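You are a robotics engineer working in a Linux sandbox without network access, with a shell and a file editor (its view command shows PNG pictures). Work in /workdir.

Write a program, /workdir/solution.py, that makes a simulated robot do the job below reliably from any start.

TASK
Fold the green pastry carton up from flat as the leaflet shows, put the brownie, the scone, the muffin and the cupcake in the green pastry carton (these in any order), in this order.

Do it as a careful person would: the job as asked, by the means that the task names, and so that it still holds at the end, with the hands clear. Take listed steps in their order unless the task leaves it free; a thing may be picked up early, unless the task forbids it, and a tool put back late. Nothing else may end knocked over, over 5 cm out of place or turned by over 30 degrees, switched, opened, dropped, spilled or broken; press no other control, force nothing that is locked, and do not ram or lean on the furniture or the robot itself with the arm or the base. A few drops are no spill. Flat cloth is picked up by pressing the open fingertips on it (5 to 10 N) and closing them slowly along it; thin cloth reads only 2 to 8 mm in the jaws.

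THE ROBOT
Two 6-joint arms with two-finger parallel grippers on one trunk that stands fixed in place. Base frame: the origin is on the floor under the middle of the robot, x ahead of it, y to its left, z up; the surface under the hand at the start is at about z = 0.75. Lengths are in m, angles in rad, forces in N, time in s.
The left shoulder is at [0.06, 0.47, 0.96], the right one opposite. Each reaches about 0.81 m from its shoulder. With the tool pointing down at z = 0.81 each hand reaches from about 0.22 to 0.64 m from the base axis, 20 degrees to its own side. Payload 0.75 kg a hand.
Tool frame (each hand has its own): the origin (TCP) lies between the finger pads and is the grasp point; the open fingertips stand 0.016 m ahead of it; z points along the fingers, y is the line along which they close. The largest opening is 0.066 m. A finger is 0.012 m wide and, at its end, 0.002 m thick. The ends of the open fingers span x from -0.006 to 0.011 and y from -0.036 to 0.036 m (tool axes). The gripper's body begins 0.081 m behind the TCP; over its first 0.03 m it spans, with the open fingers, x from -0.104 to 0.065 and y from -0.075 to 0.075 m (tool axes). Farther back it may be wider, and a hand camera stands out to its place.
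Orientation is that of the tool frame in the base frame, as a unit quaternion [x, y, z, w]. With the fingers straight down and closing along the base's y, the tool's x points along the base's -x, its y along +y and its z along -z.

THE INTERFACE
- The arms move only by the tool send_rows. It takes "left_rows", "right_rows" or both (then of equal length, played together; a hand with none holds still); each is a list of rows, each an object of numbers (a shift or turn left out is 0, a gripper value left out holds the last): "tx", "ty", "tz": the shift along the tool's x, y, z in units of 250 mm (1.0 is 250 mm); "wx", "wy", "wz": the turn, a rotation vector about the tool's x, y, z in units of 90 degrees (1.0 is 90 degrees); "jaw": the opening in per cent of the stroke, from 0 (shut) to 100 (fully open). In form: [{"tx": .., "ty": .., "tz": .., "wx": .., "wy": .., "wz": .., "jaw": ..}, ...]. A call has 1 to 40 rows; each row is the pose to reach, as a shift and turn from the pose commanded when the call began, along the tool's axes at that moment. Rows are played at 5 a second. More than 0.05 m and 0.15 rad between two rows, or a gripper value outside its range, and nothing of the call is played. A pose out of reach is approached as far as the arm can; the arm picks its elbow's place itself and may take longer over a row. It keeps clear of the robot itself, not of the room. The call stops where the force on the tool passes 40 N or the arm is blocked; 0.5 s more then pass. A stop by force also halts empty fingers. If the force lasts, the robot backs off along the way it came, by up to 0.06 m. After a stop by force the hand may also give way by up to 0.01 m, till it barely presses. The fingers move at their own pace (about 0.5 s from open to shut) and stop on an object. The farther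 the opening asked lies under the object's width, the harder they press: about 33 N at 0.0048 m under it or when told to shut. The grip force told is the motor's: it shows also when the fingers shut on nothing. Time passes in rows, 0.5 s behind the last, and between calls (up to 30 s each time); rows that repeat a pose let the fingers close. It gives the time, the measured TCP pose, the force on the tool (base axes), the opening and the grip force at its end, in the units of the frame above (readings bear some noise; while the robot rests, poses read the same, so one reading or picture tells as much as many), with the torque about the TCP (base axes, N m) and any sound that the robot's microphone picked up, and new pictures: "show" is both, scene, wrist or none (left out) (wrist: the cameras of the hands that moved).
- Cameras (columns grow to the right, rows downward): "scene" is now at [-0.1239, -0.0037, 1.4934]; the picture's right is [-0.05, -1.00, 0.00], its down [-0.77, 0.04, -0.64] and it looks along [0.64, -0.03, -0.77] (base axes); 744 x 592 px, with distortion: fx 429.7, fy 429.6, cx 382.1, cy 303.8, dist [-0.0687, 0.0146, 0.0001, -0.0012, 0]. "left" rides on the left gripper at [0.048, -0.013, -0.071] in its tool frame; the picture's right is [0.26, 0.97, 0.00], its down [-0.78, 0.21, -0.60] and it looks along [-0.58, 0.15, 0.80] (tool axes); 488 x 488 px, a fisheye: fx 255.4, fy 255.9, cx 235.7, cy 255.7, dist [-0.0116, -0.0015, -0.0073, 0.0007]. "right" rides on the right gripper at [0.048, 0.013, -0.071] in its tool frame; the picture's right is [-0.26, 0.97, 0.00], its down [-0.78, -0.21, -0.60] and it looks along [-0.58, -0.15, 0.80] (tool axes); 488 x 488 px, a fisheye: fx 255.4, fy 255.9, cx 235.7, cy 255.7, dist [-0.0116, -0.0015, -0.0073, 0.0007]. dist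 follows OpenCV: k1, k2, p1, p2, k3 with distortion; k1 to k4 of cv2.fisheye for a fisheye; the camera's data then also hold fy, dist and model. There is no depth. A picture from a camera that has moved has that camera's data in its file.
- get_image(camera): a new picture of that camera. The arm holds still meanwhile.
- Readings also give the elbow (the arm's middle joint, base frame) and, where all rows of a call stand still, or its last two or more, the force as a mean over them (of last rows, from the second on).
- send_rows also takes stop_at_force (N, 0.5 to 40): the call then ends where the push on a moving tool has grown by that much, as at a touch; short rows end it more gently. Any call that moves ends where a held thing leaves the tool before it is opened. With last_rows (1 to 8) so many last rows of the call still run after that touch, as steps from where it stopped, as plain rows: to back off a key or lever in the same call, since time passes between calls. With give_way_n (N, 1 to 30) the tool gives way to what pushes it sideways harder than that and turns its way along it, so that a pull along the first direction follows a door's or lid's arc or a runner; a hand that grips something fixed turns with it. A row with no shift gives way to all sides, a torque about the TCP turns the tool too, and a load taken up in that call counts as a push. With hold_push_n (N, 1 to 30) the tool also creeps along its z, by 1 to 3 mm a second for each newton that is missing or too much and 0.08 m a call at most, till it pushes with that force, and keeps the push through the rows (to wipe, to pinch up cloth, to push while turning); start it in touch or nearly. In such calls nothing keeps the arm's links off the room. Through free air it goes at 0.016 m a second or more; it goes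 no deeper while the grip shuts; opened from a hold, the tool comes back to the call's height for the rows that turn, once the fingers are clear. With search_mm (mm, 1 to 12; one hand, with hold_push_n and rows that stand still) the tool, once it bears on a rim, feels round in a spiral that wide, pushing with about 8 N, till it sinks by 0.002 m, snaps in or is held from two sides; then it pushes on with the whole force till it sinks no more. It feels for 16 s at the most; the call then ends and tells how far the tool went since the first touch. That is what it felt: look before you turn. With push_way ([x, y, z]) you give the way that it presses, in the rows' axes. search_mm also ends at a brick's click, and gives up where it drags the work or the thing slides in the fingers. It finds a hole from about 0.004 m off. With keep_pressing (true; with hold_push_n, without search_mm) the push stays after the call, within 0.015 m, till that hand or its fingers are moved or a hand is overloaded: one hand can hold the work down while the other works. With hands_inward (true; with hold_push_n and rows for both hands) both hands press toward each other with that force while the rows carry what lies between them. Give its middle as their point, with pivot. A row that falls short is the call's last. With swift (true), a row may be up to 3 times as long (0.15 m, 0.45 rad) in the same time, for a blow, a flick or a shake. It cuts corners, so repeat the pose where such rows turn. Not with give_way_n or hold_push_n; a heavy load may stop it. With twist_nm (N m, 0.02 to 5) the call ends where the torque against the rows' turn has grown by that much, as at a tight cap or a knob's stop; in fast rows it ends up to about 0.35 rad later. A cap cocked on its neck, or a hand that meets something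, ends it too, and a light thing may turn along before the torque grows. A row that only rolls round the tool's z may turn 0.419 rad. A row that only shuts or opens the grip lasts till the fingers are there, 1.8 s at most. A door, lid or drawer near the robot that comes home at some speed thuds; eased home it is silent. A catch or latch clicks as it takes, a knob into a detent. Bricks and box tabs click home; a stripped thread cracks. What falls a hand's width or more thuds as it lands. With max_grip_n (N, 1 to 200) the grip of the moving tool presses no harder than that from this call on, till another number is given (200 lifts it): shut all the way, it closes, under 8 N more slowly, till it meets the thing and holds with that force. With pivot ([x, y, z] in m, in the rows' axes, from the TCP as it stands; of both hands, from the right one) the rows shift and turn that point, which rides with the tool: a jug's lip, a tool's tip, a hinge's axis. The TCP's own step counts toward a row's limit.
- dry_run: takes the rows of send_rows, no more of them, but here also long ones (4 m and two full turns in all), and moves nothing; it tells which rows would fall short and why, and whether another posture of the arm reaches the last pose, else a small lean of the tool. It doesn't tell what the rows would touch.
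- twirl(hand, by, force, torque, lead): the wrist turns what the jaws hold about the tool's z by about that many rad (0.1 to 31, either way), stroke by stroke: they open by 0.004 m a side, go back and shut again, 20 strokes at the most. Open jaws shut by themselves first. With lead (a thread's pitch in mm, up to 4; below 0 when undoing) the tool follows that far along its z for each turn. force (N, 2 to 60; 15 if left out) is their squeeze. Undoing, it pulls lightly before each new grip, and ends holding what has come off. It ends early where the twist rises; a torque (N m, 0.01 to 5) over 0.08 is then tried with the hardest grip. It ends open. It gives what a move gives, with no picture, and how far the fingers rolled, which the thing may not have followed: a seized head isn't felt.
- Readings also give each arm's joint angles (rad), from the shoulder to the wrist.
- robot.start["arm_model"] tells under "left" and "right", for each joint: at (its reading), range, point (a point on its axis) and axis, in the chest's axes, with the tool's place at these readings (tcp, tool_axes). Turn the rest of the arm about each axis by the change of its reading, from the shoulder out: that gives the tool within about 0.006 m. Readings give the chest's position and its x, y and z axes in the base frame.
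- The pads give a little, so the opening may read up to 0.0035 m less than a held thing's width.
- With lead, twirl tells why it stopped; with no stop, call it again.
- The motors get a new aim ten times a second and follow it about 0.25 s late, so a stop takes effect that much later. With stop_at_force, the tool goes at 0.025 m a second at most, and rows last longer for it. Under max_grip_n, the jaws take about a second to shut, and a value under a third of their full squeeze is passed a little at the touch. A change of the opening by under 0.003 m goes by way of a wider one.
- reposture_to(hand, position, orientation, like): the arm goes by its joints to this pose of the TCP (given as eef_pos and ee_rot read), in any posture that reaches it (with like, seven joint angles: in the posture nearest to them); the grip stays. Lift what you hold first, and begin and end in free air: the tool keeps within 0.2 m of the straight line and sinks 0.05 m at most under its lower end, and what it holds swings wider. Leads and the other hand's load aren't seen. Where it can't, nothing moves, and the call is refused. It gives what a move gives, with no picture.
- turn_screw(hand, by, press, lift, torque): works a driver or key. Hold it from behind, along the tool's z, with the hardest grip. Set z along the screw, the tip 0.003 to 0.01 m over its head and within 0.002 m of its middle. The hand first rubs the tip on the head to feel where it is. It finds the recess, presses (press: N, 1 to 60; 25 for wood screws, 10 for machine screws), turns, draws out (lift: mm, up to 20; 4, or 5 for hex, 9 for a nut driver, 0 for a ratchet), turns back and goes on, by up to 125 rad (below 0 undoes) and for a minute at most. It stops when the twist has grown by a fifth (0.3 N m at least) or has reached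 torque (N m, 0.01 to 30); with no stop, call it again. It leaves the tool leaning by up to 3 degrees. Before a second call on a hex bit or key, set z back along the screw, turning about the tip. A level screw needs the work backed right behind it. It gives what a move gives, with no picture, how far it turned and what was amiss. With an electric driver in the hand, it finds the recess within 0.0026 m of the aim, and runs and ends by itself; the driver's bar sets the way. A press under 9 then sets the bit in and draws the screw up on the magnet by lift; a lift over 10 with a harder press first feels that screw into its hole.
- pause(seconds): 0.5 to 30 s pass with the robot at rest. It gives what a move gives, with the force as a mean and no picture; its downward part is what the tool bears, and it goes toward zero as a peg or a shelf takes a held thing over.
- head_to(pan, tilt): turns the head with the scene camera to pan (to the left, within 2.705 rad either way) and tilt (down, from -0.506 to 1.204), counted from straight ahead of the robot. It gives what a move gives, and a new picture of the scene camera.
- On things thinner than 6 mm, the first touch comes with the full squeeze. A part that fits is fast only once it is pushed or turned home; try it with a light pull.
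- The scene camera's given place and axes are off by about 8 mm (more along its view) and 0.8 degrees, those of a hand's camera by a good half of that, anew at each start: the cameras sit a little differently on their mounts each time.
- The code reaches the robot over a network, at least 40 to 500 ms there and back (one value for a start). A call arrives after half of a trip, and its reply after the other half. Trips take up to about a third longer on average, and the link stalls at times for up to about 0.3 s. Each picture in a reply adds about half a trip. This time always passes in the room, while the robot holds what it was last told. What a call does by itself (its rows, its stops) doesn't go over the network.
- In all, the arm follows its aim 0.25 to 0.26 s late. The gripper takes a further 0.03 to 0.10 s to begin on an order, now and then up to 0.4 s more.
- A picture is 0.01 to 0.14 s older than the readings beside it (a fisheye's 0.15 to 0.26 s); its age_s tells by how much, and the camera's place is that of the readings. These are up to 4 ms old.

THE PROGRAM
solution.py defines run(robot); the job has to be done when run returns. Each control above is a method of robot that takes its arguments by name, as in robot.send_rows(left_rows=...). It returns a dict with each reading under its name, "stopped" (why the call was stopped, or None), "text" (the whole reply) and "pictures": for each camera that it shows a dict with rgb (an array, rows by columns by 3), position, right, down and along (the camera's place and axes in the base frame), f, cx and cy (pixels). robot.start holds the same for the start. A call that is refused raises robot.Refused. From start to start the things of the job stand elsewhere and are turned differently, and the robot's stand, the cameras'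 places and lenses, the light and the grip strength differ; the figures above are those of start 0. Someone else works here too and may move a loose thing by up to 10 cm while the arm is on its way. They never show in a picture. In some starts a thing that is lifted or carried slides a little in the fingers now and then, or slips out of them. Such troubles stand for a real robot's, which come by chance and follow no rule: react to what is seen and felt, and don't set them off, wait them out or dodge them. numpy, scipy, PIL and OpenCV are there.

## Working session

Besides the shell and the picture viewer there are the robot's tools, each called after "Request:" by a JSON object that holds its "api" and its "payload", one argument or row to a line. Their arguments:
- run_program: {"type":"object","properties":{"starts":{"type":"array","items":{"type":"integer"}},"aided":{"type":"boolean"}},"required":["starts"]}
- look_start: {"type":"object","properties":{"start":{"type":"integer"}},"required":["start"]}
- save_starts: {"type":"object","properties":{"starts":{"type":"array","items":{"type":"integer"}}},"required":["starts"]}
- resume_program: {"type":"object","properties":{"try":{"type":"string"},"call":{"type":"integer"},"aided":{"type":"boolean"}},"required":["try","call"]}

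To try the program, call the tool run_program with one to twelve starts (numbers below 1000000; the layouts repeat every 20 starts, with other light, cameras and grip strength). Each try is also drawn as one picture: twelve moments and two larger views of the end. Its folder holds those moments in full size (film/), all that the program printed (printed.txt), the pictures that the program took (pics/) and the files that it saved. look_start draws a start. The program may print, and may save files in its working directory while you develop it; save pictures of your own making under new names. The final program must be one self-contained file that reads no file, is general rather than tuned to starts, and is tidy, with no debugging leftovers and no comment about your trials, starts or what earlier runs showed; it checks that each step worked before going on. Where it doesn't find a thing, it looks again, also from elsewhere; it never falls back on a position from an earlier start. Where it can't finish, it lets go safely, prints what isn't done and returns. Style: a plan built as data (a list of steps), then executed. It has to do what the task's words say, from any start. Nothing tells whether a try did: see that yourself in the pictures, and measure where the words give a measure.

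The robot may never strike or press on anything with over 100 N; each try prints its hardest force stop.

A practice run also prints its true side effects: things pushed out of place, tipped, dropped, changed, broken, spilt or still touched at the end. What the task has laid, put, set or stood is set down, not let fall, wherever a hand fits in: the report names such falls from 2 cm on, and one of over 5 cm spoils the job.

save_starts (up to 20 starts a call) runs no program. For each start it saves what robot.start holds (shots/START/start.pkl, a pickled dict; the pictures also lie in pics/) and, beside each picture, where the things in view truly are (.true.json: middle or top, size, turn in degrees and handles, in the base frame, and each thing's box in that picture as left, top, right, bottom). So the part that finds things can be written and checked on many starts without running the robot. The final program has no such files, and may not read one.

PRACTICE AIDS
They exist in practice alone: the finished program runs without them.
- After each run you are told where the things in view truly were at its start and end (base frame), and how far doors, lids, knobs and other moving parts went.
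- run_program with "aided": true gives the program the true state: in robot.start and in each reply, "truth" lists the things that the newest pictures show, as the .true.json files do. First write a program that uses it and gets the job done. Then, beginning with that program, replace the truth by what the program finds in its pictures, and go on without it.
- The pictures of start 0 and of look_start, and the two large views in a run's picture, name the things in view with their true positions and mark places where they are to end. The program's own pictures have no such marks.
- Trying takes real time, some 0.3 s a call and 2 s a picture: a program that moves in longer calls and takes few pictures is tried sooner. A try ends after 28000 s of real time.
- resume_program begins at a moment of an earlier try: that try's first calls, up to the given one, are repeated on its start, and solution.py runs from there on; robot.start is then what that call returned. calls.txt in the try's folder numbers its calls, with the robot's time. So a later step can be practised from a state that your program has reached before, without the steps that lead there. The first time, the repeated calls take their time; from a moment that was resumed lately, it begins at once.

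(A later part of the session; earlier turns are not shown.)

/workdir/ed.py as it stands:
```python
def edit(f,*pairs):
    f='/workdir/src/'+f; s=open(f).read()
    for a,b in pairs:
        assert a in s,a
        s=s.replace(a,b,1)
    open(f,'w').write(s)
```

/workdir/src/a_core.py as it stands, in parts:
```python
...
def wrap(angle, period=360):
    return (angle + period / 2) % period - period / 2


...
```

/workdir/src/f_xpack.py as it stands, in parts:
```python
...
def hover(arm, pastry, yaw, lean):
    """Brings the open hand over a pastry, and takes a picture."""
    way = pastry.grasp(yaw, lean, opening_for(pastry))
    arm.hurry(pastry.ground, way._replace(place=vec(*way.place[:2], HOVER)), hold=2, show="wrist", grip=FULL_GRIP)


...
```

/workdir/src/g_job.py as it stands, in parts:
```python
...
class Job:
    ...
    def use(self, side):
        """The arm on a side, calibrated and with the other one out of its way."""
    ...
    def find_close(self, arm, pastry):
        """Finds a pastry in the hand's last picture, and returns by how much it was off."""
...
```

```bash
cd /workdir; wc -l src/*.py; cat src/g_job.py
```

```text
   190 src/a_core.py
   202 src/b_arm.py
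    62 src/c_carton.py
   185 src/d_vision.py
   248 src/d_wtrack.py
   122 src/d_xpastry.py
   156 src/dev.py
   101 src/e_room.py
   464 src/f_strokes.py
   142 src/f_xpack.py
   606 src/g_job.py
    17 src/x1.py
     9 src/x2.py
     1 src/x3.py
     8 src/x4.py
     2 src/xr.py
  2515 total


# ------------------------------------------------------------------ the job

PARKED = {side: Way(vec(330, 520 * sign, 300 if side == "left" else 260), DOWN) for side, sign in SIDE.items()}
STAND_EDGE = 186
CAMERA_SEAT, CAMERA_LOOK = vec(45, -13, -87), vec(-0.32, 0.08, 0.89)
# Turn of the tool, direction and size of its lean, and the camera's distance.
CALIBRATION_VIEWS = ((0, 0, 0, 230), (0, 0, -20, 210), (-60, 90, 25, 220), (-120, 0, 0, 210), (-90, 0, 25, 200),
                     (-90, 90, -25, 210), (-155, 0, 0, 220), (0, 90, 20, 190), (60, 0, -10, 210), (0, 0, 0, 180))


class Unfinished(Exception):
    """A step of the plan cannot be done."""


class Job:
    """The robot, and what it knows of the table and the carton."""

    def __init__(self, robot):
        self.robot = robot
        self.arms = {side: Arm(robot, side) for side in SIDE}
        self.arm = self.arms["left"]
        self.carton, self.angles, self.room = None, dict.fromkeys(PANELS, 0.0), None
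        self.viewed, self.head, self.head_shift = None, None, np.zeros(6)
        self.flat = {("wall", BACK), ("wall", FRONT)}
        self.pastries, self.held = {pastry.name: replace(pastry) for pastry in PASTRIES}, None

    def park(self, side):
        arm = self.arms[side]
        if np.linalg.norm(arm.pose(BASE)[0] - PARKED[side].place) < 30:
            return
        try:
            if arm.calibrated:
                return arm.hurry(BASE, PARKED[side])
        except Halt:
            pass
        arm.reposture(BASE, PARKED[side])

    def use(self, side):
        """The arm on a side, calibrated and with the other one out of its way."""
        arm = self.arms[side]
        self.park("left" if side == "right" else "right")
        if not arm.calibrated:
            arm.shift = self.calibrate(arm, sight_finished, vec(0, -40, 20)).origin - self.carton.origin
        self.viewed = self.viewed if arm is self.arm else None
        return arm

    def find_flat(self):
        """The blank in a picture of the scene camera."""
        for self.head in ((0.0, 0.7), (0.35, 0.8), (-0.2, 0.9)):
            view, cues = self.scene_view()
            blank, score = find_blank(view, cues, Frame(380, 200), (160, 240), range(-60, 61, 3))
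            if score > 0.55:
                return view, cues, blank
        raise Unfinished("the flat carton is not to be seen")

    def calibrate(self, arm, sight, target):
        """Looks at the carton from many sides, which tells where the fingertips truly are. Returns its frame."""
        carton, sightings, sign = self.carton, [], SIDE[arm.side]
        for yaw, azimuth, lean, distance in CALIBRATION_VIEWS:
            axes = turn(np.cross(heading(azimuth * sign), UP), lean) @ turn(UP, yaw * sign) @ DOWN
            place = target - axes @ ((CAMERA_LOOK / np.linalg.norm(CAMERA_LOOK) * distance + CAMERA_SEAT) * (1, sign, 1))
            frame = Frame(carton.x, carton.y)
            way = self.room.fit_in(frame, Way(vec(*place[:2], max(place[2], 104)), axes, STROKE), arm.side)
            try:
                arm.hurry(frame, way, hold=2, show="wrist")
            except Halt:
                continue
            view, cues = self.hand_view(arm)
            fit = sight(view, cues, carton)
            if fit.share > (0.5 if len(sightings) > 4 else 0.42):
                sightings.append(Sighting(view.picture, arm.joints, fit.carton.from_base(fit.view.place),
                                          fit.carton.axes.T @ fit.view.axes))
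                carton = fit_arm(arm, sightings, fit.carton)
        if len(sightings) < 4:
            raise Unfinished(f"the {arm.side} hand's camera does not see the carton well")
        arm.calibrated = True
        return carton

    @property
    def shape(self):
        return vec(*self.angles.values())

    def hand_view(self, arm):
        """The picture that came with an arm's last move."""
        picture = arm.reply["pictures"][arm.side]
        view = arm.view(picture, arm.joints)
        cues = Cues(picture, arm.side).hide_front(view, STAND_EDGE + self.room.near)
        if arm.width < STROKE - 6:
            place, axes = arm.pose(BASE)
            for sign in (1, -1):
                cues.hide(view, BASE.to_base(place + finger_points(arm.width, sign) @ axes.T))
        return view, cues

    def scene_view(self):
        """A picture of the whole table, with the arms out of the way."""
        for side in ("right", "left"):
            self.park(side)
        picture = self.robot.head_to(pan=self.head[0], tilt=self.head[1])["pictures"]["scene"]
        self.viewed = None
        return View(picture).shifted(self.head_shift), Cues(picture)

    def glance(self, su, sv, height):
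        """Looks down on one side of the carton, and fits the carton to the picture."""
        facing = {(BACK, 0): -180, (FRONT, 0): 0, (0, LEFT): -90, (0, RIGHT): 90}[su, sv]
        for share in (1, 0.9, 0.8, 0.7, 0.5):
            axes = turn(UP, facing * share) @ DOWN
            way = self.room.fit_in(self.carton, Way(vec(85 * su, 130 * sv, height) - axes @ CAMERA_SEAT, axes, STROKE))
            joints = self.arm.joints_for(self.carton, way)
            if joints is not None and -0.6 < joints[5] * np.sign(-facing) < 2.8:
                break
        self.arm.hurry(self.carton, way, hold=2, show="wrist", grip=FULL_GRIP)
        return sight_folding(*self.hand_view(self.arm), self.carton, self.shape, (su, sv), self.flat)

    def look(self, su, sv):
        """Brings what is known of the carton up to date. Where it isn't seen well, looks again from elsewhere."""
        if self.viewed == (su, sv):
            return
        for height, enough, from_head in ((200, 0.48, False), (240, 0.44, False), (200, 0.38, True), (220, 0.3, False)):
            if from_head:
                self.relocate(locate(*self.scene_view(), self.carton, [self.shape], 200, range(-60, 61, 3)))
            try:
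                fit = self.glance(su, sv, height)
            except Halt:
                continue
            if fit.share > enough:
                moved = np.linalg.norm(fit.carton.origin - self.carton.origin)
                self.angles, self.viewed = dict(zip(PANELS, fit.angles)), (su, sv)
                self.relocate(fit.carton)
                if moved < 45:
                    return
        if self.viewed != (su, sv):
            raise Unfinished("the carton is not to be seen")

    def relocate(self, carton):
        """Notes where the carton now is, with what is in it."""
        for pastry in self.packed():
            pastry.frame = Frame(*carton.to_base(self.carton.from_base(pastry.frame.origin))[:2],
                                 pastry.frame.yaw + carton.yaw - self.carton.yaw)
        self.carton = carton

    def card(self):
        return [panel_corners(self.shape)]

    def slack(self, stroke, frame=None):
        return self.room.slack(frame or self.carton, stroke.envelope(), (0, 0))[0]

    def perform(self, stroke):
        """Returns whether the stroke ran to its end."""
        self.viewed = None
        stop = stroke.perform(self.arm, self.carton)
        if stop and "robot's body" in stop:
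            self.room.near += 8
        return not stop

    def make_room(self, strokes, insist):
        """Returns the stroke that has the most room, or slides the carton to where one has and returns None."""
        strokes = with_leans(strokes)
        best = max(strokes, key=lambda stroke: min(self.slack(stroke), 25) - 0.9 * abs(getattr(stroke, "pitch", 0)))
        stands = any(self.angles["wall", su] > 44 for su in (FRONT, BACK))
        frame = Frame(self.carton.x, self.carton.y, 0 if stands else self.carton.yaw)
        askew = abs(frame.yaw - self.carton.yaw)
        well_placed = frame.x - 80 > self.room.back - Room.DEPTH and askew < 12
        if self.slack(best) > (-8 if insist else 2) and (insist or well_placed):
            return best
        shift = self.roomiest(frame, strokes)[0]
        if np.linalg.norm(shift) < 6 and askew < 4:
            return best
        self.slide(Frame(frame.x + shift[0], frame.y + shift[1], frame.yaw))
        return None

    def roomiest(self, frame, strokes):
        """The shift of the carton that suits one of the strokes best, and the slack that it gives."""
        options = [self.room.best_shift(frame, stroke.envelope(), 30, self.card()) for stroke in strokes]
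        return max(options, key=lambda option: min(option[1], 12) - 0.05 * np.linalg.norm(option[0]))

    def slide(self, target):
        """Moves the carton by a wall that stands, or else by its floor."""
        carries = [Carry(target, su, self.angles["wall", su]) for su in (FRONT, BACK) if self.angles["wall", su] > 44]
        carries = [(min(self.slack(carry), self.slack(carry, target), 10), carry) for carry in carries]
        slack, stroke = max(carries, key=lambda pair: pair[0], default=(-100, None))
        if slack < -8:
            target = Frame(target.x, target.y, self.carton.yaw)
            stroke = Drag(target)
        if self.perform(stroke):
            self.relocate(target)

    def let_go(self, arm):
        """Puts back what a hand still holds, then opens it and raises it."""
        for _ in range(3):
            try:
                if arm.holding and arm.width > 24 and arm.pose(BASE)[0][2] > self.held[0].tips + 14:
                    pastry, yaw, lean = self.held
                    arm.hurry(pastry.ground, pastry.grasp(yaw, lean, lift=max(60, arm.pose(BASE)[0][2] - pastry.tips)))
                    set_down(arm, pastry, yaw, lean, insist=True)
                else:
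                    release(arm)
                return
            except Halt:
                continue

    def stand_back(self):
        for side, arm in self.arms.items():
            if arm.holding:
                self.let_go(arm)
            try:
                self.park(side)
            except Halt:
                continue

    def packed(self):
        return [pastry for pastry in self.pastries.values() if pastry.inside]

    def note(self, pastry, frame):
        """Notes where a pastry was seen."""
        u, v, _ = self.carton.from_base(frame.origin)
        pastry.frame, pastry.foot = frame, CARD if abs(u) < 50 and abs(v) < 84 else PLATTER_FLOOR

    def find_pastries(self):
        """Looks at the whole table. A small change in the carton's place is put down to the head's camera."""
        view, cues = self.scene_view()
        seen = locate(view, cues, self.carton, [FINISHED], 150, range(-45, 46, 3))
        error = self.carton.origin - seen.origin
        if np.linalg.norm(error) < 16 and abs(seen.yaw - self.carton.yaw) < 7:
            view = view.shifted(vec(*error, 0, 0, 0))
        else:
            self.relocate(seen)
        missing = []
        for name, found in spot_all(view, cues, list(self.pastries.values()), self.room).items():
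            if found.score > 0.35:
                self.note(self.pastries[name], found.frame)
            else:
                missing.append(name)
        return missing

    def find_close(self, arm, pastry):
        """Finds a pastry in the hand's last picture, and returns by how much it was off."""
        view, cues = self.hand_view(arm)
        image, before = tints(view, cues, pastry.frame), pastry.frame
        for reach in (30, 55):
            found = spot(view, cues, image, pastry, before, reach)
            if found.score > 0.45:
                self.note(pastry, found.frame)
                return np.linalg.norm(found.frame.origin - before.origin)
        raise Halt(f"the {pastry.name} is not where it was")

    def find_carton_past(self, arm, held):
        """Finds the carton in the picture of a hand that holds a pastry, and returns by how much it was off."""
        view, cues = self.hand_view(arm)
        place, axes = arm.pose(BASE)
        cues.hide(view, BASE.to_base(place + held.hull() * (1.15, 1.15, 1) - UP * held.tips))
        for pastry in self.packed():
            cues.hide(view, pastry.ground.to_base(pastry.hull() + UP * pastry.foot))
        fit, before = sight_finished(view, cues, self.carton, 1.5, 0.3), self.carton
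        off = np.linalg.norm(fit.carton.origin - before.origin) + abs(fit.carton.yaw - before.yaw)
        if fit.share < (0.24 if off < 10 else 0.36):
            return None
        self.relocate(fit.carton)
        return off


# ------------------------------------------------------------------- steps

NAMES = {(BACK, 0): "back", (FRONT, 0): "front", (0, LEFT): "left", (0, RIGHT): "right"}


class Survey:
    text = "find the flat carton"

    def carry_out(self, job):
        view, cues, seen = job.find_flat()
        job.carton, job.room = seen, find_room(view, cues, seen)
        job.carton = job.calibrate(job.arm, sight_blank, np.zeros(3))
        if np.linalg.norm(job.carton.origin - seen.origin) > 35:
            view, cues, seen = job.find_flat()
        room, (dx, dy, _) = find_room(view, cues, seen), job.carton.origin - seen.origin
        job.head_shift = vec(dx, dy, 0, 0, 0, 0)
        way = Way(vec(0, 0, 50), DOWN)
        read = chain("left", job.arm.joints_for(job.carton, way))
        job.room = Room(room.back + dx, room.left + dy, room.right + dy, job.carton.x - (read[0] + read[1] @ TIP)[0])


class Fold:
    """Looks, and strokes again, until a flap stands as it should."""

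    most = 10

    def carry_out(self, job):
        slides, self.history = 0, []
        while True:
            job.look(*self.side)
            if self.done(job, len(self.history)):
                return
            if len(self.history) == self.most or slides > 4:
                raise Unfinished("the flap does not stay up")
            self.prepare(job)
            stroke = job.make_room(self.strokes(job.angles, len(self.history)), insist=slides > 2)
            if stroke is None:
                slides += 1
            else:
                self.history.append(job.angles)
                self.perform(job, stroke)
                slides = 0

    def prepare(self, job):
        """Makes good what the last stroke has undone."""

    def perform(self, job, stroke):
        job.perform(stroke)

    def stalls(self, value, measure):
        """How many of the last strokes in a row have gained next to nothing."""
        count = 0
        for before in reversed(self.history):
            if value > measure(before) + 2.5:
                break
            count += 1
        return count


class RaiseWall(Fold):
    """A flat wall is first lifted by one of its ears, whose crease is the weaker."""

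    most = 20

    def __init__(self, su):
        self.su, self.side, self.text = su, (su, 0), f"raise the {NAMES[su, 0]} wall"
        self.azimuth, self.sv = 90 - 90 * su, None

    def done(self, job, tries):
        return job.angles["wall", self.su] > (84 if tries < 14 else 76)

    def prepare(self, job):
        def slack(sv):
            return min(job.roomiest(job.carton, with_leans([stroke]))[1]
                       for stroke in (self.lift_ear(sv, 0), self.lift_by_ear(sv, 18, 0)))

        if self.sv is None:
            self.sv = LEFT if slack(LEFT) > min(slack(RIGHT) - 4, 10) else RIGHT
        elif len(self.history) == 7 and job.angles["wall", self.su] < 16:
            self.sv = -self.sv

    def perform(self, job, stroke):
        if stroke.azimuth == self.azimuth:
            job.flat.discard(("wall", self.su))
        job.perform(stroke)

    def lift_ear(self, sv, ear):
        return Lever((self.su * 77, sv * EAR_HINGE), 90 * sv, 5, 57, max(ear, 0), 40, grip=5, chunk=18, hover=40)

    def lift_by_ear(self, sv, ear, wall):
        return Lever((self.su * WALL_HINGE, sv * (EAR_HINGE + 23 * cos(ear))), self.azimuth, 21,
                     math.hypot(39, 21 * sin(ear)), atan2(21 * sin(ear), 39) + wall, 35, push=18, grip=7, hover=45)

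    def strokes(self, angles, tries):
        su, azimuth, wall = self.su, self.azimuth, angles["wall", self.su]
        if 8 < wall < 20:
            wall = max(5, wall - 5 * (self.stalls(wall, lambda angles: angles["wall", su]) % 3))
        gap = min(45, 62 - WALL * cos(wall))
        if 11 <= wall < 31:
            return [Lever((su * WALL_HINGE, 0), azimuth, gap, WALL, wall, 37, push=16, spare=3.5, chunk=12)]
        if wall >= 31:
            fold_to = np.interp(gap, (20, 30, 35, 40, 43), (122, 140, 150, 156, 162)) + 0.3 * max(0, wall - 74)
            return [Lever((su * WALL_HINGE, 0), azimuth, gap, WALL, wall, 34, fold_to, push=17, spare=3.5, chunk=11)]
        ear = angles["ear", su, self.sv]
        if wall < 5 and ear < min(22, 10 + 2.5 * tries):
            return [self.lift_ear(self.sv, ear)]
        return [self.lift_by_ear(self.sv, ear, wall)]


class FoldEar(Fold):
    most = 4

    def __init__(self, su, sv):
        self.su, self.sv, self.side = su, sv, (0, sv)
        self.text = f"fold in the {NAMES[0, sv]} {NAMES[su, 0]} ear"

    def done(self, job, tries):
        return job.angles["ear", self.su, self.sv] > (68 if tries < 3 else 60)

    def strokes(self, angles, tries):
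        return [EarSweep(self.su, self.sv)]

    def perform(self, job, stroke):
        job.perform(stroke)
        job.angles = {**job.angles, ("ear", self.su, self.sv): 78, ("wall", self.su): 74}


def crease_of(angles, sv):
    return angles["top", sv] + angles["inner", sv]


class CreaseInner(Fold):
    most = 22

    def __init__(self, sv):
        self.sv, self.side, self.text = sv, (0, sv), f"crease the {NAMES[0, sv]} inner wall"

    def done(self, job, tries):
        return crease_of(job.angles, self.sv) > (78 if tries < 16 else 65)

    def strokes(self, angles, tries):
        sv, crease = self.sv, crease_of(angles, self.sv)
        hinge = (0, sv * (OUTER_HINGE + OUTER + TOP))
        stalls = self.stalls(crease, lambda angles: crease_of(angles, sv))
        if crease < 18 and stalls % 2:
            crease = max(0, crease - 7)
        if crease < 12:
            return [Lever(hinge, 90 * sv, 21, INNER, crease, 36, grip=5, chunk=16, hover=45)]
        if crease < (30 if stalls % 3 == 2 else 35):
            return [Lever(hinge, 90 * sv, 21, 42, crease, 26, push=17, grip=5, spare=6, chunk=12, shut_to=32)]
        return [Knuckle(hinge, 90 * sv, 27, 42, crease, 18, push=17, spare=5)]


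class RaiseOuter(Fold):
    def __init__(self, sv):
        self.sv, self.side, self.text = sv, (0, sv), f"raise the {NAMES[0, sv]} end wall"

    def done(self, job, tries):
        return job.angles["outer", self.sv] > (56 if tries < 4 else 47)

    def strokes(self, angles, tries):
        sv, outer = self.sv, angles["outer", self.sv]
        hinge, length = (0, sv * OUTER_HINGE), 45
        if outer < 17:
            return [Lever(hinge, 90 * sv, 10, length, outer, 46, grip=7, spare=9, hover=60)]
        gap = min(32, 61 - length * cos(outer))
        return [Lever(hinge, 90 * sv, gap, length, outer, 42, 118, grip=7, hover=60, chunk=11)]


class StandWall(Fold):
    """Folding an ear leaves its wall leaning outward, and the ear too far from the middle."""

    most = 3

    def __init__(self, su, sv):
        self.su, self.side, self.text = su, (0, sv), f"stand the {NAMES[su, 0]} wall upright"

    def done(self, job, tries):
        return job.angles["wall", self.su] > (85 if tries < 2 else 78)

    def strokes(self, angles, tries):
        su = self.su
        return [Lever((su * WALL_HINGE, 0), 90 - 90 * su, 22, WALL, angles["wall", su], 6, 91 + 8 * tries, push=11, spare=8)]


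class RollEnd(Fold):
    """The end is locked once both of its tabs have clicked."""

    most = 10

    def __init__(self, sv):
        self.sv, self.side, self.text = sv, (0, sv), f"roll the {NAMES[0, sv]} end over and lock it"
        self.clicks = 0

    def closed(self, angles):
        return crease_of(angles, self.sv) > 145 and angles["outer", self.sv] > 74

    def done(self, job, tries):
        return self.closed(job.angles) and (self.clicks >= 2 or sum(map(self.closed, self.history)) >= 4)

    def prepare(self, job):
        if not self.closed(job.angles):
            self.clicks = 0
            for step in (RaiseOuter(self.sv), StandWall(BACK, self.sv), StandWall(FRONT, self.sv)) if self.history else ():
                step.carry_out(job)

    def strokes(self, angles, tries):
        if not self.closed(angles):
            return [RollOver(self.sv, angles["outer", self.sv], crease_of(angles, self.sv))]
        return [Squeeze(self.sv) if sum(map(self.closed, self.history)) % 2 else Press(self.sv)]

    def perform(self, job, stroke):
        job.arm.heard = ""
        if job.perform(stroke) or "click" in job.arm.heard:
            job.angles = {name: 90 if name[0] != "wall" and name[-1] == self.sv else angle
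                          for name, angle in job.angles.items()}
        self.clicks += job.arm.heard.count("click")


class BringCarton:
    """Neither hand reaches both the far end of the platter and a carton that stands apart from it."""

    text = "slide the carton up to the platter"

    def carry_out(self, job):
        for _ in range(3):
            missing = job.find_pastries()
            if not missing:
                break
        else:
            raise Unfinished(f"the {missing[0]} is not to be seen")
        loose = [pastry.frame.y + 30 for pastry in job.pastries.values()
                 if not pastry.inside and pastry.frame.y < job.carton.y - 100]
        target = Frame(max(job.room.back - 190, 285 + job.room.near), max([job.room.right] + loose) + 114)
        for tries in range(4):
            job.look(0, RIGHT)
            u, v, _ = target.from_base(job.carton.origin)
            if abs(u) < 8 and -8 < v < 5 and abs(job.carton.yaw) < 4 or tries == 3:
                return
            job.slide(target)


class Pack:
    """Puts a pastry in the carton, again if it slips or is not found in its place."""

    def __init__(self, name):
        self.name, self.text = name, f"put the {name} in the carton"

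    def carry_out(self, job):
        pastry, self.arm = job.pastries[self.name], None
        for tries in range(6):
            if pastry.inside and (tries > 2 or self.in_place(job, pastry)):
                return
            try:
                transfer = self.line_up(job, pastry)
                if transfer:
                    self.bring(job, pastry, transfer)
                elif not pastry.inside:
                    BringCarton().carry_out(job)
            except Halt:
                job.let_go(self.arm)
                job.find_pastries()
        if not pastry.inside:
            raise Unfinished(f"the {self.name} cannot be brought there")

    @staticmethod
    def in_place(job, pastry):
        return min(np.linalg.norm(job.carton.from_base(pastry.frame.origin) - place) for place in PLACES) < 15

    def line_up(self, job, pastry):
        """Hovers over the pastry till it is seen to be under the hand. Returns the transfer, if there is one."""
        seen = None
        for _ in range(5):
            placed = [other for other in job.packed() if other is not pastry]
            waiting = [pastry] + [other for other in job.pastries.values() if other is not pastry and not other.inside]
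            transfer = plan_packing(job.arms, waiting, placed, job.carton, job.room.back, self.arm and self.arm.side)[0]
            if transfer.merit < -4:
                return None
            if seen and seen.side == transfer.side and abs(wrap(seen.pick.yaw - transfer.pick.yaw)) < 45:
                return transfer
            fresh = not job.arms[transfer.side].calibrated
            self.arm = job.use(transfer.side)
            if not fresh:
                hover(self.arm, pastry, transfer.pick.yaw, transfer.lean)
                seen = transfer if job.find_close(self.arm, pastry) < 14 else None
        raise Halt("the pastry does not stay under the hand")

    def bring(self, job, pastry, transfer):
        arm, lean = self.arm, transfer.lean
        others = [other for other in job.pastries.values() if other is not pastry]
        height = carrying_height(pastry, set_at(pastry, job.carton, transfer.place), others)
        take(arm, pastry, transfer.pick.yaw, lean, height - pastry.foot)
        job.held, pastry.foot, aimed = (replace(pastry), transfer.pick.yaw, lean), PLATTER_FLOOR, False
        for _ in range(6):
            target = set_at(pastry, job.carton, transfer.place)
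            put = best_hold(arm, target, lean, job.carton, others, job.room.back, True)
            if put.margin < -5:
                break
            if aimed and set_down(arm, target, put.yaw, lean):
                pastry.frame, pastry.foot = target.frame, CARD
                job.find_close(arm, pastry)
                return
            arm.hurry(target.ground, target.grasp(put.yaw, lean, lift=height - CARD), hold=2, show="wrist")
            check_hold(arm)
            off = job.find_carton_past(arm, pastry)
            aimed, height = off is not None and off < 12, height + 12 * (off is None)
        raise Halt("the place in the carton cannot be reached")


class Inspect:
    text = "check that all pastries are in the carton"

    def carry_out(self, job):
        for _ in range(3):
            job.find_pastries()
            loose = [name for name, pastry in job.pastries.items() if not pastry.inside]
            if not loose:
                return
            for name in loose:
                Pack(name).carry_out(job)
        raise Unfinished(f"the {loose[0]} does not stay in")


PLAN = [
    Survey(),
    RaiseWall(BACK), RaiseWall(FRONT),
    FoldEar(BACK, LEFT), FoldEar(FRONT, LEFT), FoldEar(BACK, RIGHT), FoldEar(FRONT, RIGHT),
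    CreaseInner(RIGHT), RaiseOuter(RIGHT), CreaseInner(LEFT), RaiseOuter(LEFT),
    StandWall(BACK, LEFT), StandWall(FRONT, LEFT), RollEnd(LEFT), RollEnd(RIGHT),
    BringCarton(), Pack("cupcake"), Pack("muffin"), Pack("scone"), Pack("brownie"), Inspect(),
]


def run(robot):
    job = Job(robot)
    for index, step in enumerate(PLAN):
        try:
            step.carry_out(job)
        except (Unfinished, Halt) as trouble:
            job.stand_back()
            print(f"Could not {step.text}: {trouble}.")
            print("Not done: " + "; ".join(later.text for later in PLAN[index:]) + ".")
            return
    print("The carton is folded and the four pastries are in it.")
```

```bash
cd /workdir; cat src/f_xpack.py
```

```text
# ---------------------------------------------------------------- packing

PLACES = (vec(-24, -42, 0), vec(29, -42, 0), vec(-24, 42, 0), vec(29, 42, 0))
LEANS, GOOD_MARGIN, HOVER = (0, 8, 16, 23, 30), 7, 68
RELEASE_GAP, PASTRY_GRIP = 54, 7

Hold = namedtuple("Hold", "margin yaw")
Transfer = namedtuple("Transfer", "merit side lean pick place put")


def clearance(points, carton, pastries):
    """How far each set of points keeps from the carton's walls and from the pastries."""
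    u, v, z = np.moveaxis(np.abs(carton.from_base(points)), -1, 0)
    beyond_u, beyond_v = u - WALL_HINGE, v - OUTER_HINGE + TOP / 2
    aside = np.abs(np.maximum(beyond_u, beyond_v)) - np.where(beyond_u > beyond_v, 1, 3)
    gaps = [np.maximum(aside, z - WALL - 1)]
    for pastry in pastries:
        away = np.linalg.norm((points - pastry.frame.origin)[..., :2], axis=-1)
        gaps.append(np.maximum(away - 22.5, z - pastry.foot - pastry.height))
    return np.min(gaps, (0, -1))


def opening_for(pastry):
    return RELEASE_GAP if pastry.inside else STROKE


def best_hold(arm, pastry, lean, carton, others, back, setting):
    """The turn of the hand in which it has the most room about a pastry, to take it or to set it down."""
    frame = pastry.ground
    yaws = carton.yaw + np.arange(-180, 180, 10) if setting or not pastry.square else pastry.frame.yaw + np.arange(0, 360, 90)
    ways = [pastry.grasp(yaw, lean) for yaw in yaws]
    hand = hand_points(opening_for(pastry))
    points = np.array([way.place + hand @ way.axes.T for way in ways])
    if setting:
        points = np.concatenate([points, [pastry.points() @ turn(UP, yaw).T for yaw in yaws]], 1)
    points = frame.to_base(points)
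    behind = np.maximum(back + 16 - points[..., 0], points[..., 2] - TABLE - 76).min(1)
    margins = np.minimum(np.minimum(clearance(points, carton, others), behind), GOOD_MARGIN + 2)
    margins -= 0.004 * np.abs(wrap(yaws + 45 * SIDE[arm.side]))
    best = Hold(-100, 0)
    for index in np.argsort(-margins):
        if margins[index] <= best.margin:
            break
        best = max(best, Hold(min(margins[index], arm.leeway(frame, ways[index]) / 2), yaws[index]))
    return best


def set_at(pastry, carton, place):
    return replace(pastry, frame=carton.moved(*place[:2]), foot=CARD)


def best_transfers(arms, pastry, places, carton, others, back, favour=None):
    """For each place in the carton, the arm, lean and turns with which a pastry is best brought there."""
    picks = {(side, lean): best_hold(arms[side], pastry, lean, carton, others, back, False)
             for side in arms for lean in LEANS}
    transfers = []
    for place in places:
        best = Transfer(-200, None, 0, None, place, None)
        for (side, lean), pick in picks.items():
            bonus = 0.7 * (favour == side) - 0.03 * lean
            if min(pick.margin, GOOD_MARGIN) + bonus > best.merit:
                put = best_hold(arms[side], set_at(pastry, carton, place), lean, carton, others, back, True)
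                merit = min(pick.margin, put.margin, GOOD_MARGIN) + bonus
                if merit > best.merit:
                    best = Transfer(merit, side, lean, pick, place, put)
        transfers.append(best)
    return transfers


def plan_packing(arms, waiting, placed, carton, back, favour=None):
    """Shares the free places out among the waiting pastries. Returns their transfers, in their order."""
    def free(place):
        return min([np.linalg.norm(carton.from_base(other.frame.origin) - place) for other in placed], default=100)

    places = sorted(PLACES, key=free)[-len(waiting):]
    table = []
    for index, pastry in enumerate(waiting):
        others = placed + waiting[index + 1:]
        table.append([best_transfers(arms, pastry, [place], carton, others + [
            set_at(waiting[0], carton, other) for other in places if index and other is not place], back, favour)[0]
            for place in places])
    options = [[row[column] for row, column in zip(table, order)] for order in itertools.permutations(range(len(places)))]
    return max(options, key=lambda option: sum(min(one.merit, 3) * 4 + one.merit for one in option))


def carrying_height(pastry, target, others):
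    """How high the foot of a pastry is carried, to clear the walls and the pastries on its way."""
    line = np.linspace(pastry.frame.origin, target.frame.origin, 20)
    return 11 + max([WALL + 1] + [other.foot + other.height for other in others
                                  if np.linalg.norm(line - other.frame.origin, axis=1).min() < 56])


def hover(arm, pastry, yaw, lean):
    """Brings the open hand over a pastry, and takes a picture."""
    way = pastry.grasp(yaw, lean, opening_for(pastry))
    arm.hurry(pastry.ground, way._replace(place=vec(*way.place[:2], HOVER)), hold=2, show="wrist", grip=FULL_GRIP)


def take(arm, pastry, yaw, lean, lift):
    frame, low = pastry.ground, pastry.grasp(yaw, lean)
    arm.move(frame, vec(*low.place[:2], HOVER), low.axes, opening_for(pastry), step=10)
    arm.move(frame, vec(*low.place[:2], pastry.foot + pastry.height + 4), step=12, hold=1)
    arm.move(frame, low.place, step=9, hold=1, learn=False)
    if arm.pose(frame)[0][2] > low.place[2] + 9:
        raise Halt("a finger has come down on something")
    arm.follow(frame, [low._replace(gap=0)] * 6, grip=PASTRY_GRIP)
    arm.holding = True
    check_hold(arm)
    arm.move(frame, low.place + UP * lift, step=12, learn=False)
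    check_hold(arm)


def check_hold(arm):
    if arm.width < 24:
        arm.holding = False
        raise Halt("the jaws are empty")


def set_down(arm, pastry, yaw, lean, insist=False):
    """Lowers the held pastry to its place and opens. Where it meets something on the way, lifts it again instead."""
    frame, low, high = pastry.ground, pastry.grasp(yaw, lean, lift=-1.5), arm.goal(pastry.ground)[0][2]
    arm.move(frame, vec(*low.place[:2], high), low.axes, step=8, learn=False)
    borne = []
    for lift in (47, 33, 20, 9, 0):
        arm.move(frame, low.place + UP * lift, step=7, hold=1, learn=not borne)
        check_hold(arm)
        borne.append(vec(arm.pose(frame)[0][2] - lift, arm.force[2]))
        if lift and not insist and np.all(borne[-1] - borne[0] > (3.5, 3)):
            arm.move(frame, vec(*low.place[:2], high), step=12, learn=False)
            return False
    release(arm)
    return True


def release(arm):
    """Opens a little where the hand stands, and rises."""
    place, axes = arm.pose(BASE)
    aim = arm.goal(BASE)[0]
    gap, arm.holding = min(STROKE, max(arm.width + 11, RELEASE_GAP - 4)), False
    arm.follow(BASE, [Way(aim, axes, gap)] * 4)
    arm.move(BASE, vec(*aim[:2], max(HOVER, place[2])), step=11, hold=2, show="wrist", learn=False)
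```

```bash
cd /workdir; python3 - <<'E'
from ed import edit
edit('g_job.py',
('''        seen = None
        for _ in range(5):
            placed''','''        seen = []
        for _ in range(6):
            placed'''),
('''            if seen and seen.side == transfer.side and abs(wrap(seen.pick.yaw - transfer.pick.yaw)) < 45:
                return transfer
            fresh = not job.arms[transfer.side].calibrated
            self.arm = job.use(transfer.side)
            if not fresh:
                hover(self.arm, pastry, transfer.pick.yaw, transfer.lean)
                seen = transfer if job.find_close(self.arm, pastry) < 14 else None
''','''            if seen and seen[-1].side == transfer.side and abs(wrap(seen[-1].pick.yaw - transfer.pick.yaw)) < 45:
                return transfer
            if len(seen) > 1:
                return seen[-1]
            ready = job.arms[transfer.side].calibrated
            self.arm = job.use(transfer.side)
            if ready:
                hover(self.arm, pastry, transfer.pick.yaw, transfer.lean)
            seen = seen + [transfer] if ready and job.find_close(self.arm, pastry) < 14 else []
'''))
E
cat s.sh; sh s.sh 066_start33 | cut -c1-200 | tail -70
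```

```text
# compact summary of a run's log: s.sh 047_start2 [first line]
python3 - "$@" <<'P'
import sys,re
L=open('/workdir/runs/%s/log.txt'%sys.argv[1]).read().split('\n'); step=''; out=[]; cur=''
for l in L[int(sys.argv[2]) if len(sys.argv)>2 else 0:]:
    if l.startswith('=='):
        step=l; out.append(l); continue
    m=re.match(r'\s+at (\S+) W (\S+) L e(\S+) o(\S+) R e(\S+) o(\S+)(.*)',l)
    if m:
        c,w,le,lo,re_,ro,rest=m.groups(); rest=re.sub(r' fit0.[6-9].','',rest)
        t=('W%s e%s %s'%(w,le,re_) if 'back wall' in step or 'front wall' in step else 'W%s e%s o%s'%((w,le,lo) if 'left' in step else (w,re_,ro)))
        out[-1]+=' -> %s %s%s'%(c,t.replace('-0','0'),rest); continue
    if l.startswith(('  HALT','  TEXT')): out[-1]+=' ['+re.sub(r'left hand: out of reach, approached as far as the arm can: |stopped in |\(left hand\): the |stops so far.*?N','',l.strip())[:70]+']'; continue
    l=re.sub(r' t\d+','',l).replace('Lever','').replace(' fNone','').replace(' p0','').replace('slack ','s')
    out.append(re.sub(r' az-?\d+','',l))
print('\n'.join(out))
P
 #195 (0,-148 gap21 a-2 r36) s23 [HALT row 3 held thing left the tool;] -> 350,194,-2 W86/78 e74/78 o1/-1/0
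 #203 (0,-148 gap21 a0 r36) s23 [HALT row 3 held thing left the tool;] -> 351,194,-2 W86/81 e74/78 o1/-1/0
 #211 (0,-148 gap21 a-2 r36) s24 [HALT row 3 held thing left the tool;] -> 350,196,-2 W86/82 e74/78 o2/-1/-1
 #219 (0,-148 gap21 a0 r36) s25 [HALT row 3 held thing left the tool;] -> 352,201,-3 W86/83 e74/78 o1/-2/0
 #227 (0,-148 gap21 a-2 r36) s31 [HALT row 20 held thing left the tool;] -> 353,203,-3 W86/83 e74/78 o2/-1/0
 #234 (0,-148 gap21 a0 r36) s32 [HALT row 3 held thing left the tool;] -> 361,208,-5 W86/83 e74/78 o2/1/8
 #243 (0,-148 gap21 a8 r36) s37 -> 367,229,-7 W86/83 e74/77 o0/0/22
 #251 (0,-148 gap21 a23 r26) s58 -> 371,233,-9 W86/83 e74/78 o0/1/27
 #258 (0,-148 gap21 a28 r26) s63 -> 372,236,-8 W86/83 e74/78 o1/-1/37
 #265 (0,-148 gap27 a36 r18) s69 -> 380,252,-8 W87/83 e70/78 o1/47/44
== raise the right end wall #275 t663 real 958
 #275 (0,-101 gap10 a1 r46 p14) s30 -> 380,251,-8 W84/83 e73/78 o25/54/37
 #283 (0,-101 gap20 a25 r42 f118 p14) s28 -> 380,253,-9 W69/70 e78/79 o60/40/36
== crease the left inner wall #292 t705 real 1052 -> 378,252,-8 W71/68 e72/74 o-2/0/1
 #293 (0,148 gap21 a2 r36) s21 -> 376,250,-10 W73/71 e66/76 o-2/1/2
 #300 (0,148 gap21 a0 r36) s18 -> 383,246,-6 W73/70 e66/76 o-2/10/11
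 #307 (0,148 gap21 a21 r26) s25 -> 384,244,-6 W73/71 e66/75 o-3/5/27
 #314 (0,148 gap21 a32 r26) s26 -> 383,240,-6 W73/71 e66/75 o-3/-2/48
 #321 (0,148 gap27 a46 r18) s25 -> 383,234,-7 W72/71 e71/75 o-2/45/46
== raise the left end wall #329 t804 real 1265
 #329 (0,101 gap10 a-2 r46 p-14) s25 [HALT row 2 force on the tool passed i] -> 384,235,-7 W74/70 e74/76 o28/47/41
 #340 (0,101 gap21 a28 r42 f118 p-14) s25 -> 384,234,-7 W71/67 e73/91 o66/16/52 fit0.59 E+1+1=83 E-1+1=82
== stand the back wall upright #348 t846 real 1354
 #348 Carry(312,234,0 -1) s58 -> 315,232,0 W72/84 e75/91 78/80
 #353 (61,0 gap22 a72 r6 f91) s30 -> 313,233,0 W86/84 e75/91 79/80
== stand the front wall upright #360 t873 real 1410
 #360 (-61,0 gap22 a84 r6 f91) s3 -> 316,233,0 W86/84 e75/91 79/80
 #367 (-61,0 gap22 a84 r6 f99) s7 -> 318,233,1 W85/84 e75/91 79/80
== roll the left end over and lock it #374 t903 real 1472
 #374 RollOver s54 -> 319,231,1 W85/85 e84/84 o88/89/84
 #395 Press s69 [TEXT #398 ['heard: click, click']] -> 319,231,1 W85/86 e84/84 o88/88/82
== roll the right end over and lock it #400 t943 real 1560 -> 320,232,1 W85/85 e79/80 o57/40/37
 #401 RollOver s88 [TEXT #414 ['heard: click, click']] -> 322,231,1 W86/86 e84/84 o88/88/82
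== slide the carton up to the platter #416 t973 real 1627
 #418 find_pastries [] carton 322,231,1 cupcake [ -38. -317.] true [ -33. -316.] foot4 tilt0; muffin [ -56. -408.] true [ -48. -405.] foot4 tilt0; scone [  34. -423.] true [  41. -420.] foot4 tilt0; b
 #419 Carry(288,82,0 1) s37 -> 288,81,-0 W90/86 e87/84 o88/88/82
== put the cupcake in the carton #424 t998 real 1674
 #425 find_close left 7.6 cupcake [   8. -167.] true [   8. -168.] foot4 tilt0
 #430 take  left yaw-70 lean8 w34.7 g4.3
 #431 find_carton_past 5.2 w34.7 g4.9
 #439 set_down True yaw-0 at [-24.  42.]
 #439 find_close left 3.6 cupcake [-21.  43.] true [-12.  44.] foot2 tilt0
  shares 60
== put the muffin in the carton #439 t1028 real 1731
 #440 find_close left 11.5 muffin [  -9. -260.] true [  -6. -257.] foot4 tilt0
 #445 take  left yaw-70 lean30 w33.3 g4.3
 #446 find_carton_past 5.9 w33.3 g4.2
 #454 set_down True yaw0 at [29. 42.]
 #454 find_close left 5.1 muffin [34. 43.] true [31. 43.] foot2 tilt0
  shares 66
== put the scone in the carton #454 t1056 real 1784
 #465 calibrate right [-0.  -0.1  0.8  1.7  1.4 -4.5] [-3.5 -4.6  1.6] at [269.5  77.7   0. ]
 #466 find_close right 10.1 scone [  84. -271.] true [  83. -271.] foot4 tilt0
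 #471 take  right yaw40 lean0 w35.5 g4.3
 #472 find_carton_past 1.0 w35.5 g4.1
 #480 set_down True yaw0 at [-24. -42.]
 #480 find_close right 1.4 scone [-25. -43.] true [-27. -44.] foot2 tilt0
  shares 73 88 91 81 69 66 61 49 72 86 79
== put the brownie in the carton #480 t1113 real 1911
 #481 find_close right 7.8 brownie [  98. -180.] true [  97. -182.] foot4 tilt0
 #482 find_close right 1.0 brownie [  98. -181.] true [  97. -182.] foot4 tilt0
 #487 take  right yaw350 lean0 w36.4 g4.5
 #488 find_carton_past 1.9 w36.4 g5.0
 #496 set_down True yaw0 at [ 29. -42.]
 #496 find_close right 1.4 brownie [ 30. -43.] true [ 29. -43.] foot2 tilt0
  shares 38
== check that all pastries are in the carton #496 t1142 real 1970
 #498 find_pastries [] carton 288,81,0 cupcake [-10.  44.] true [-12.  44.] foot2 tilt0; muffin [36. 43.] true [31. 43.] foot2 tilt0; scone [-25. -43.] true [-27. -44.] foot2 tilt0; brownie [ 38. -43.
end #498 real 1980
```

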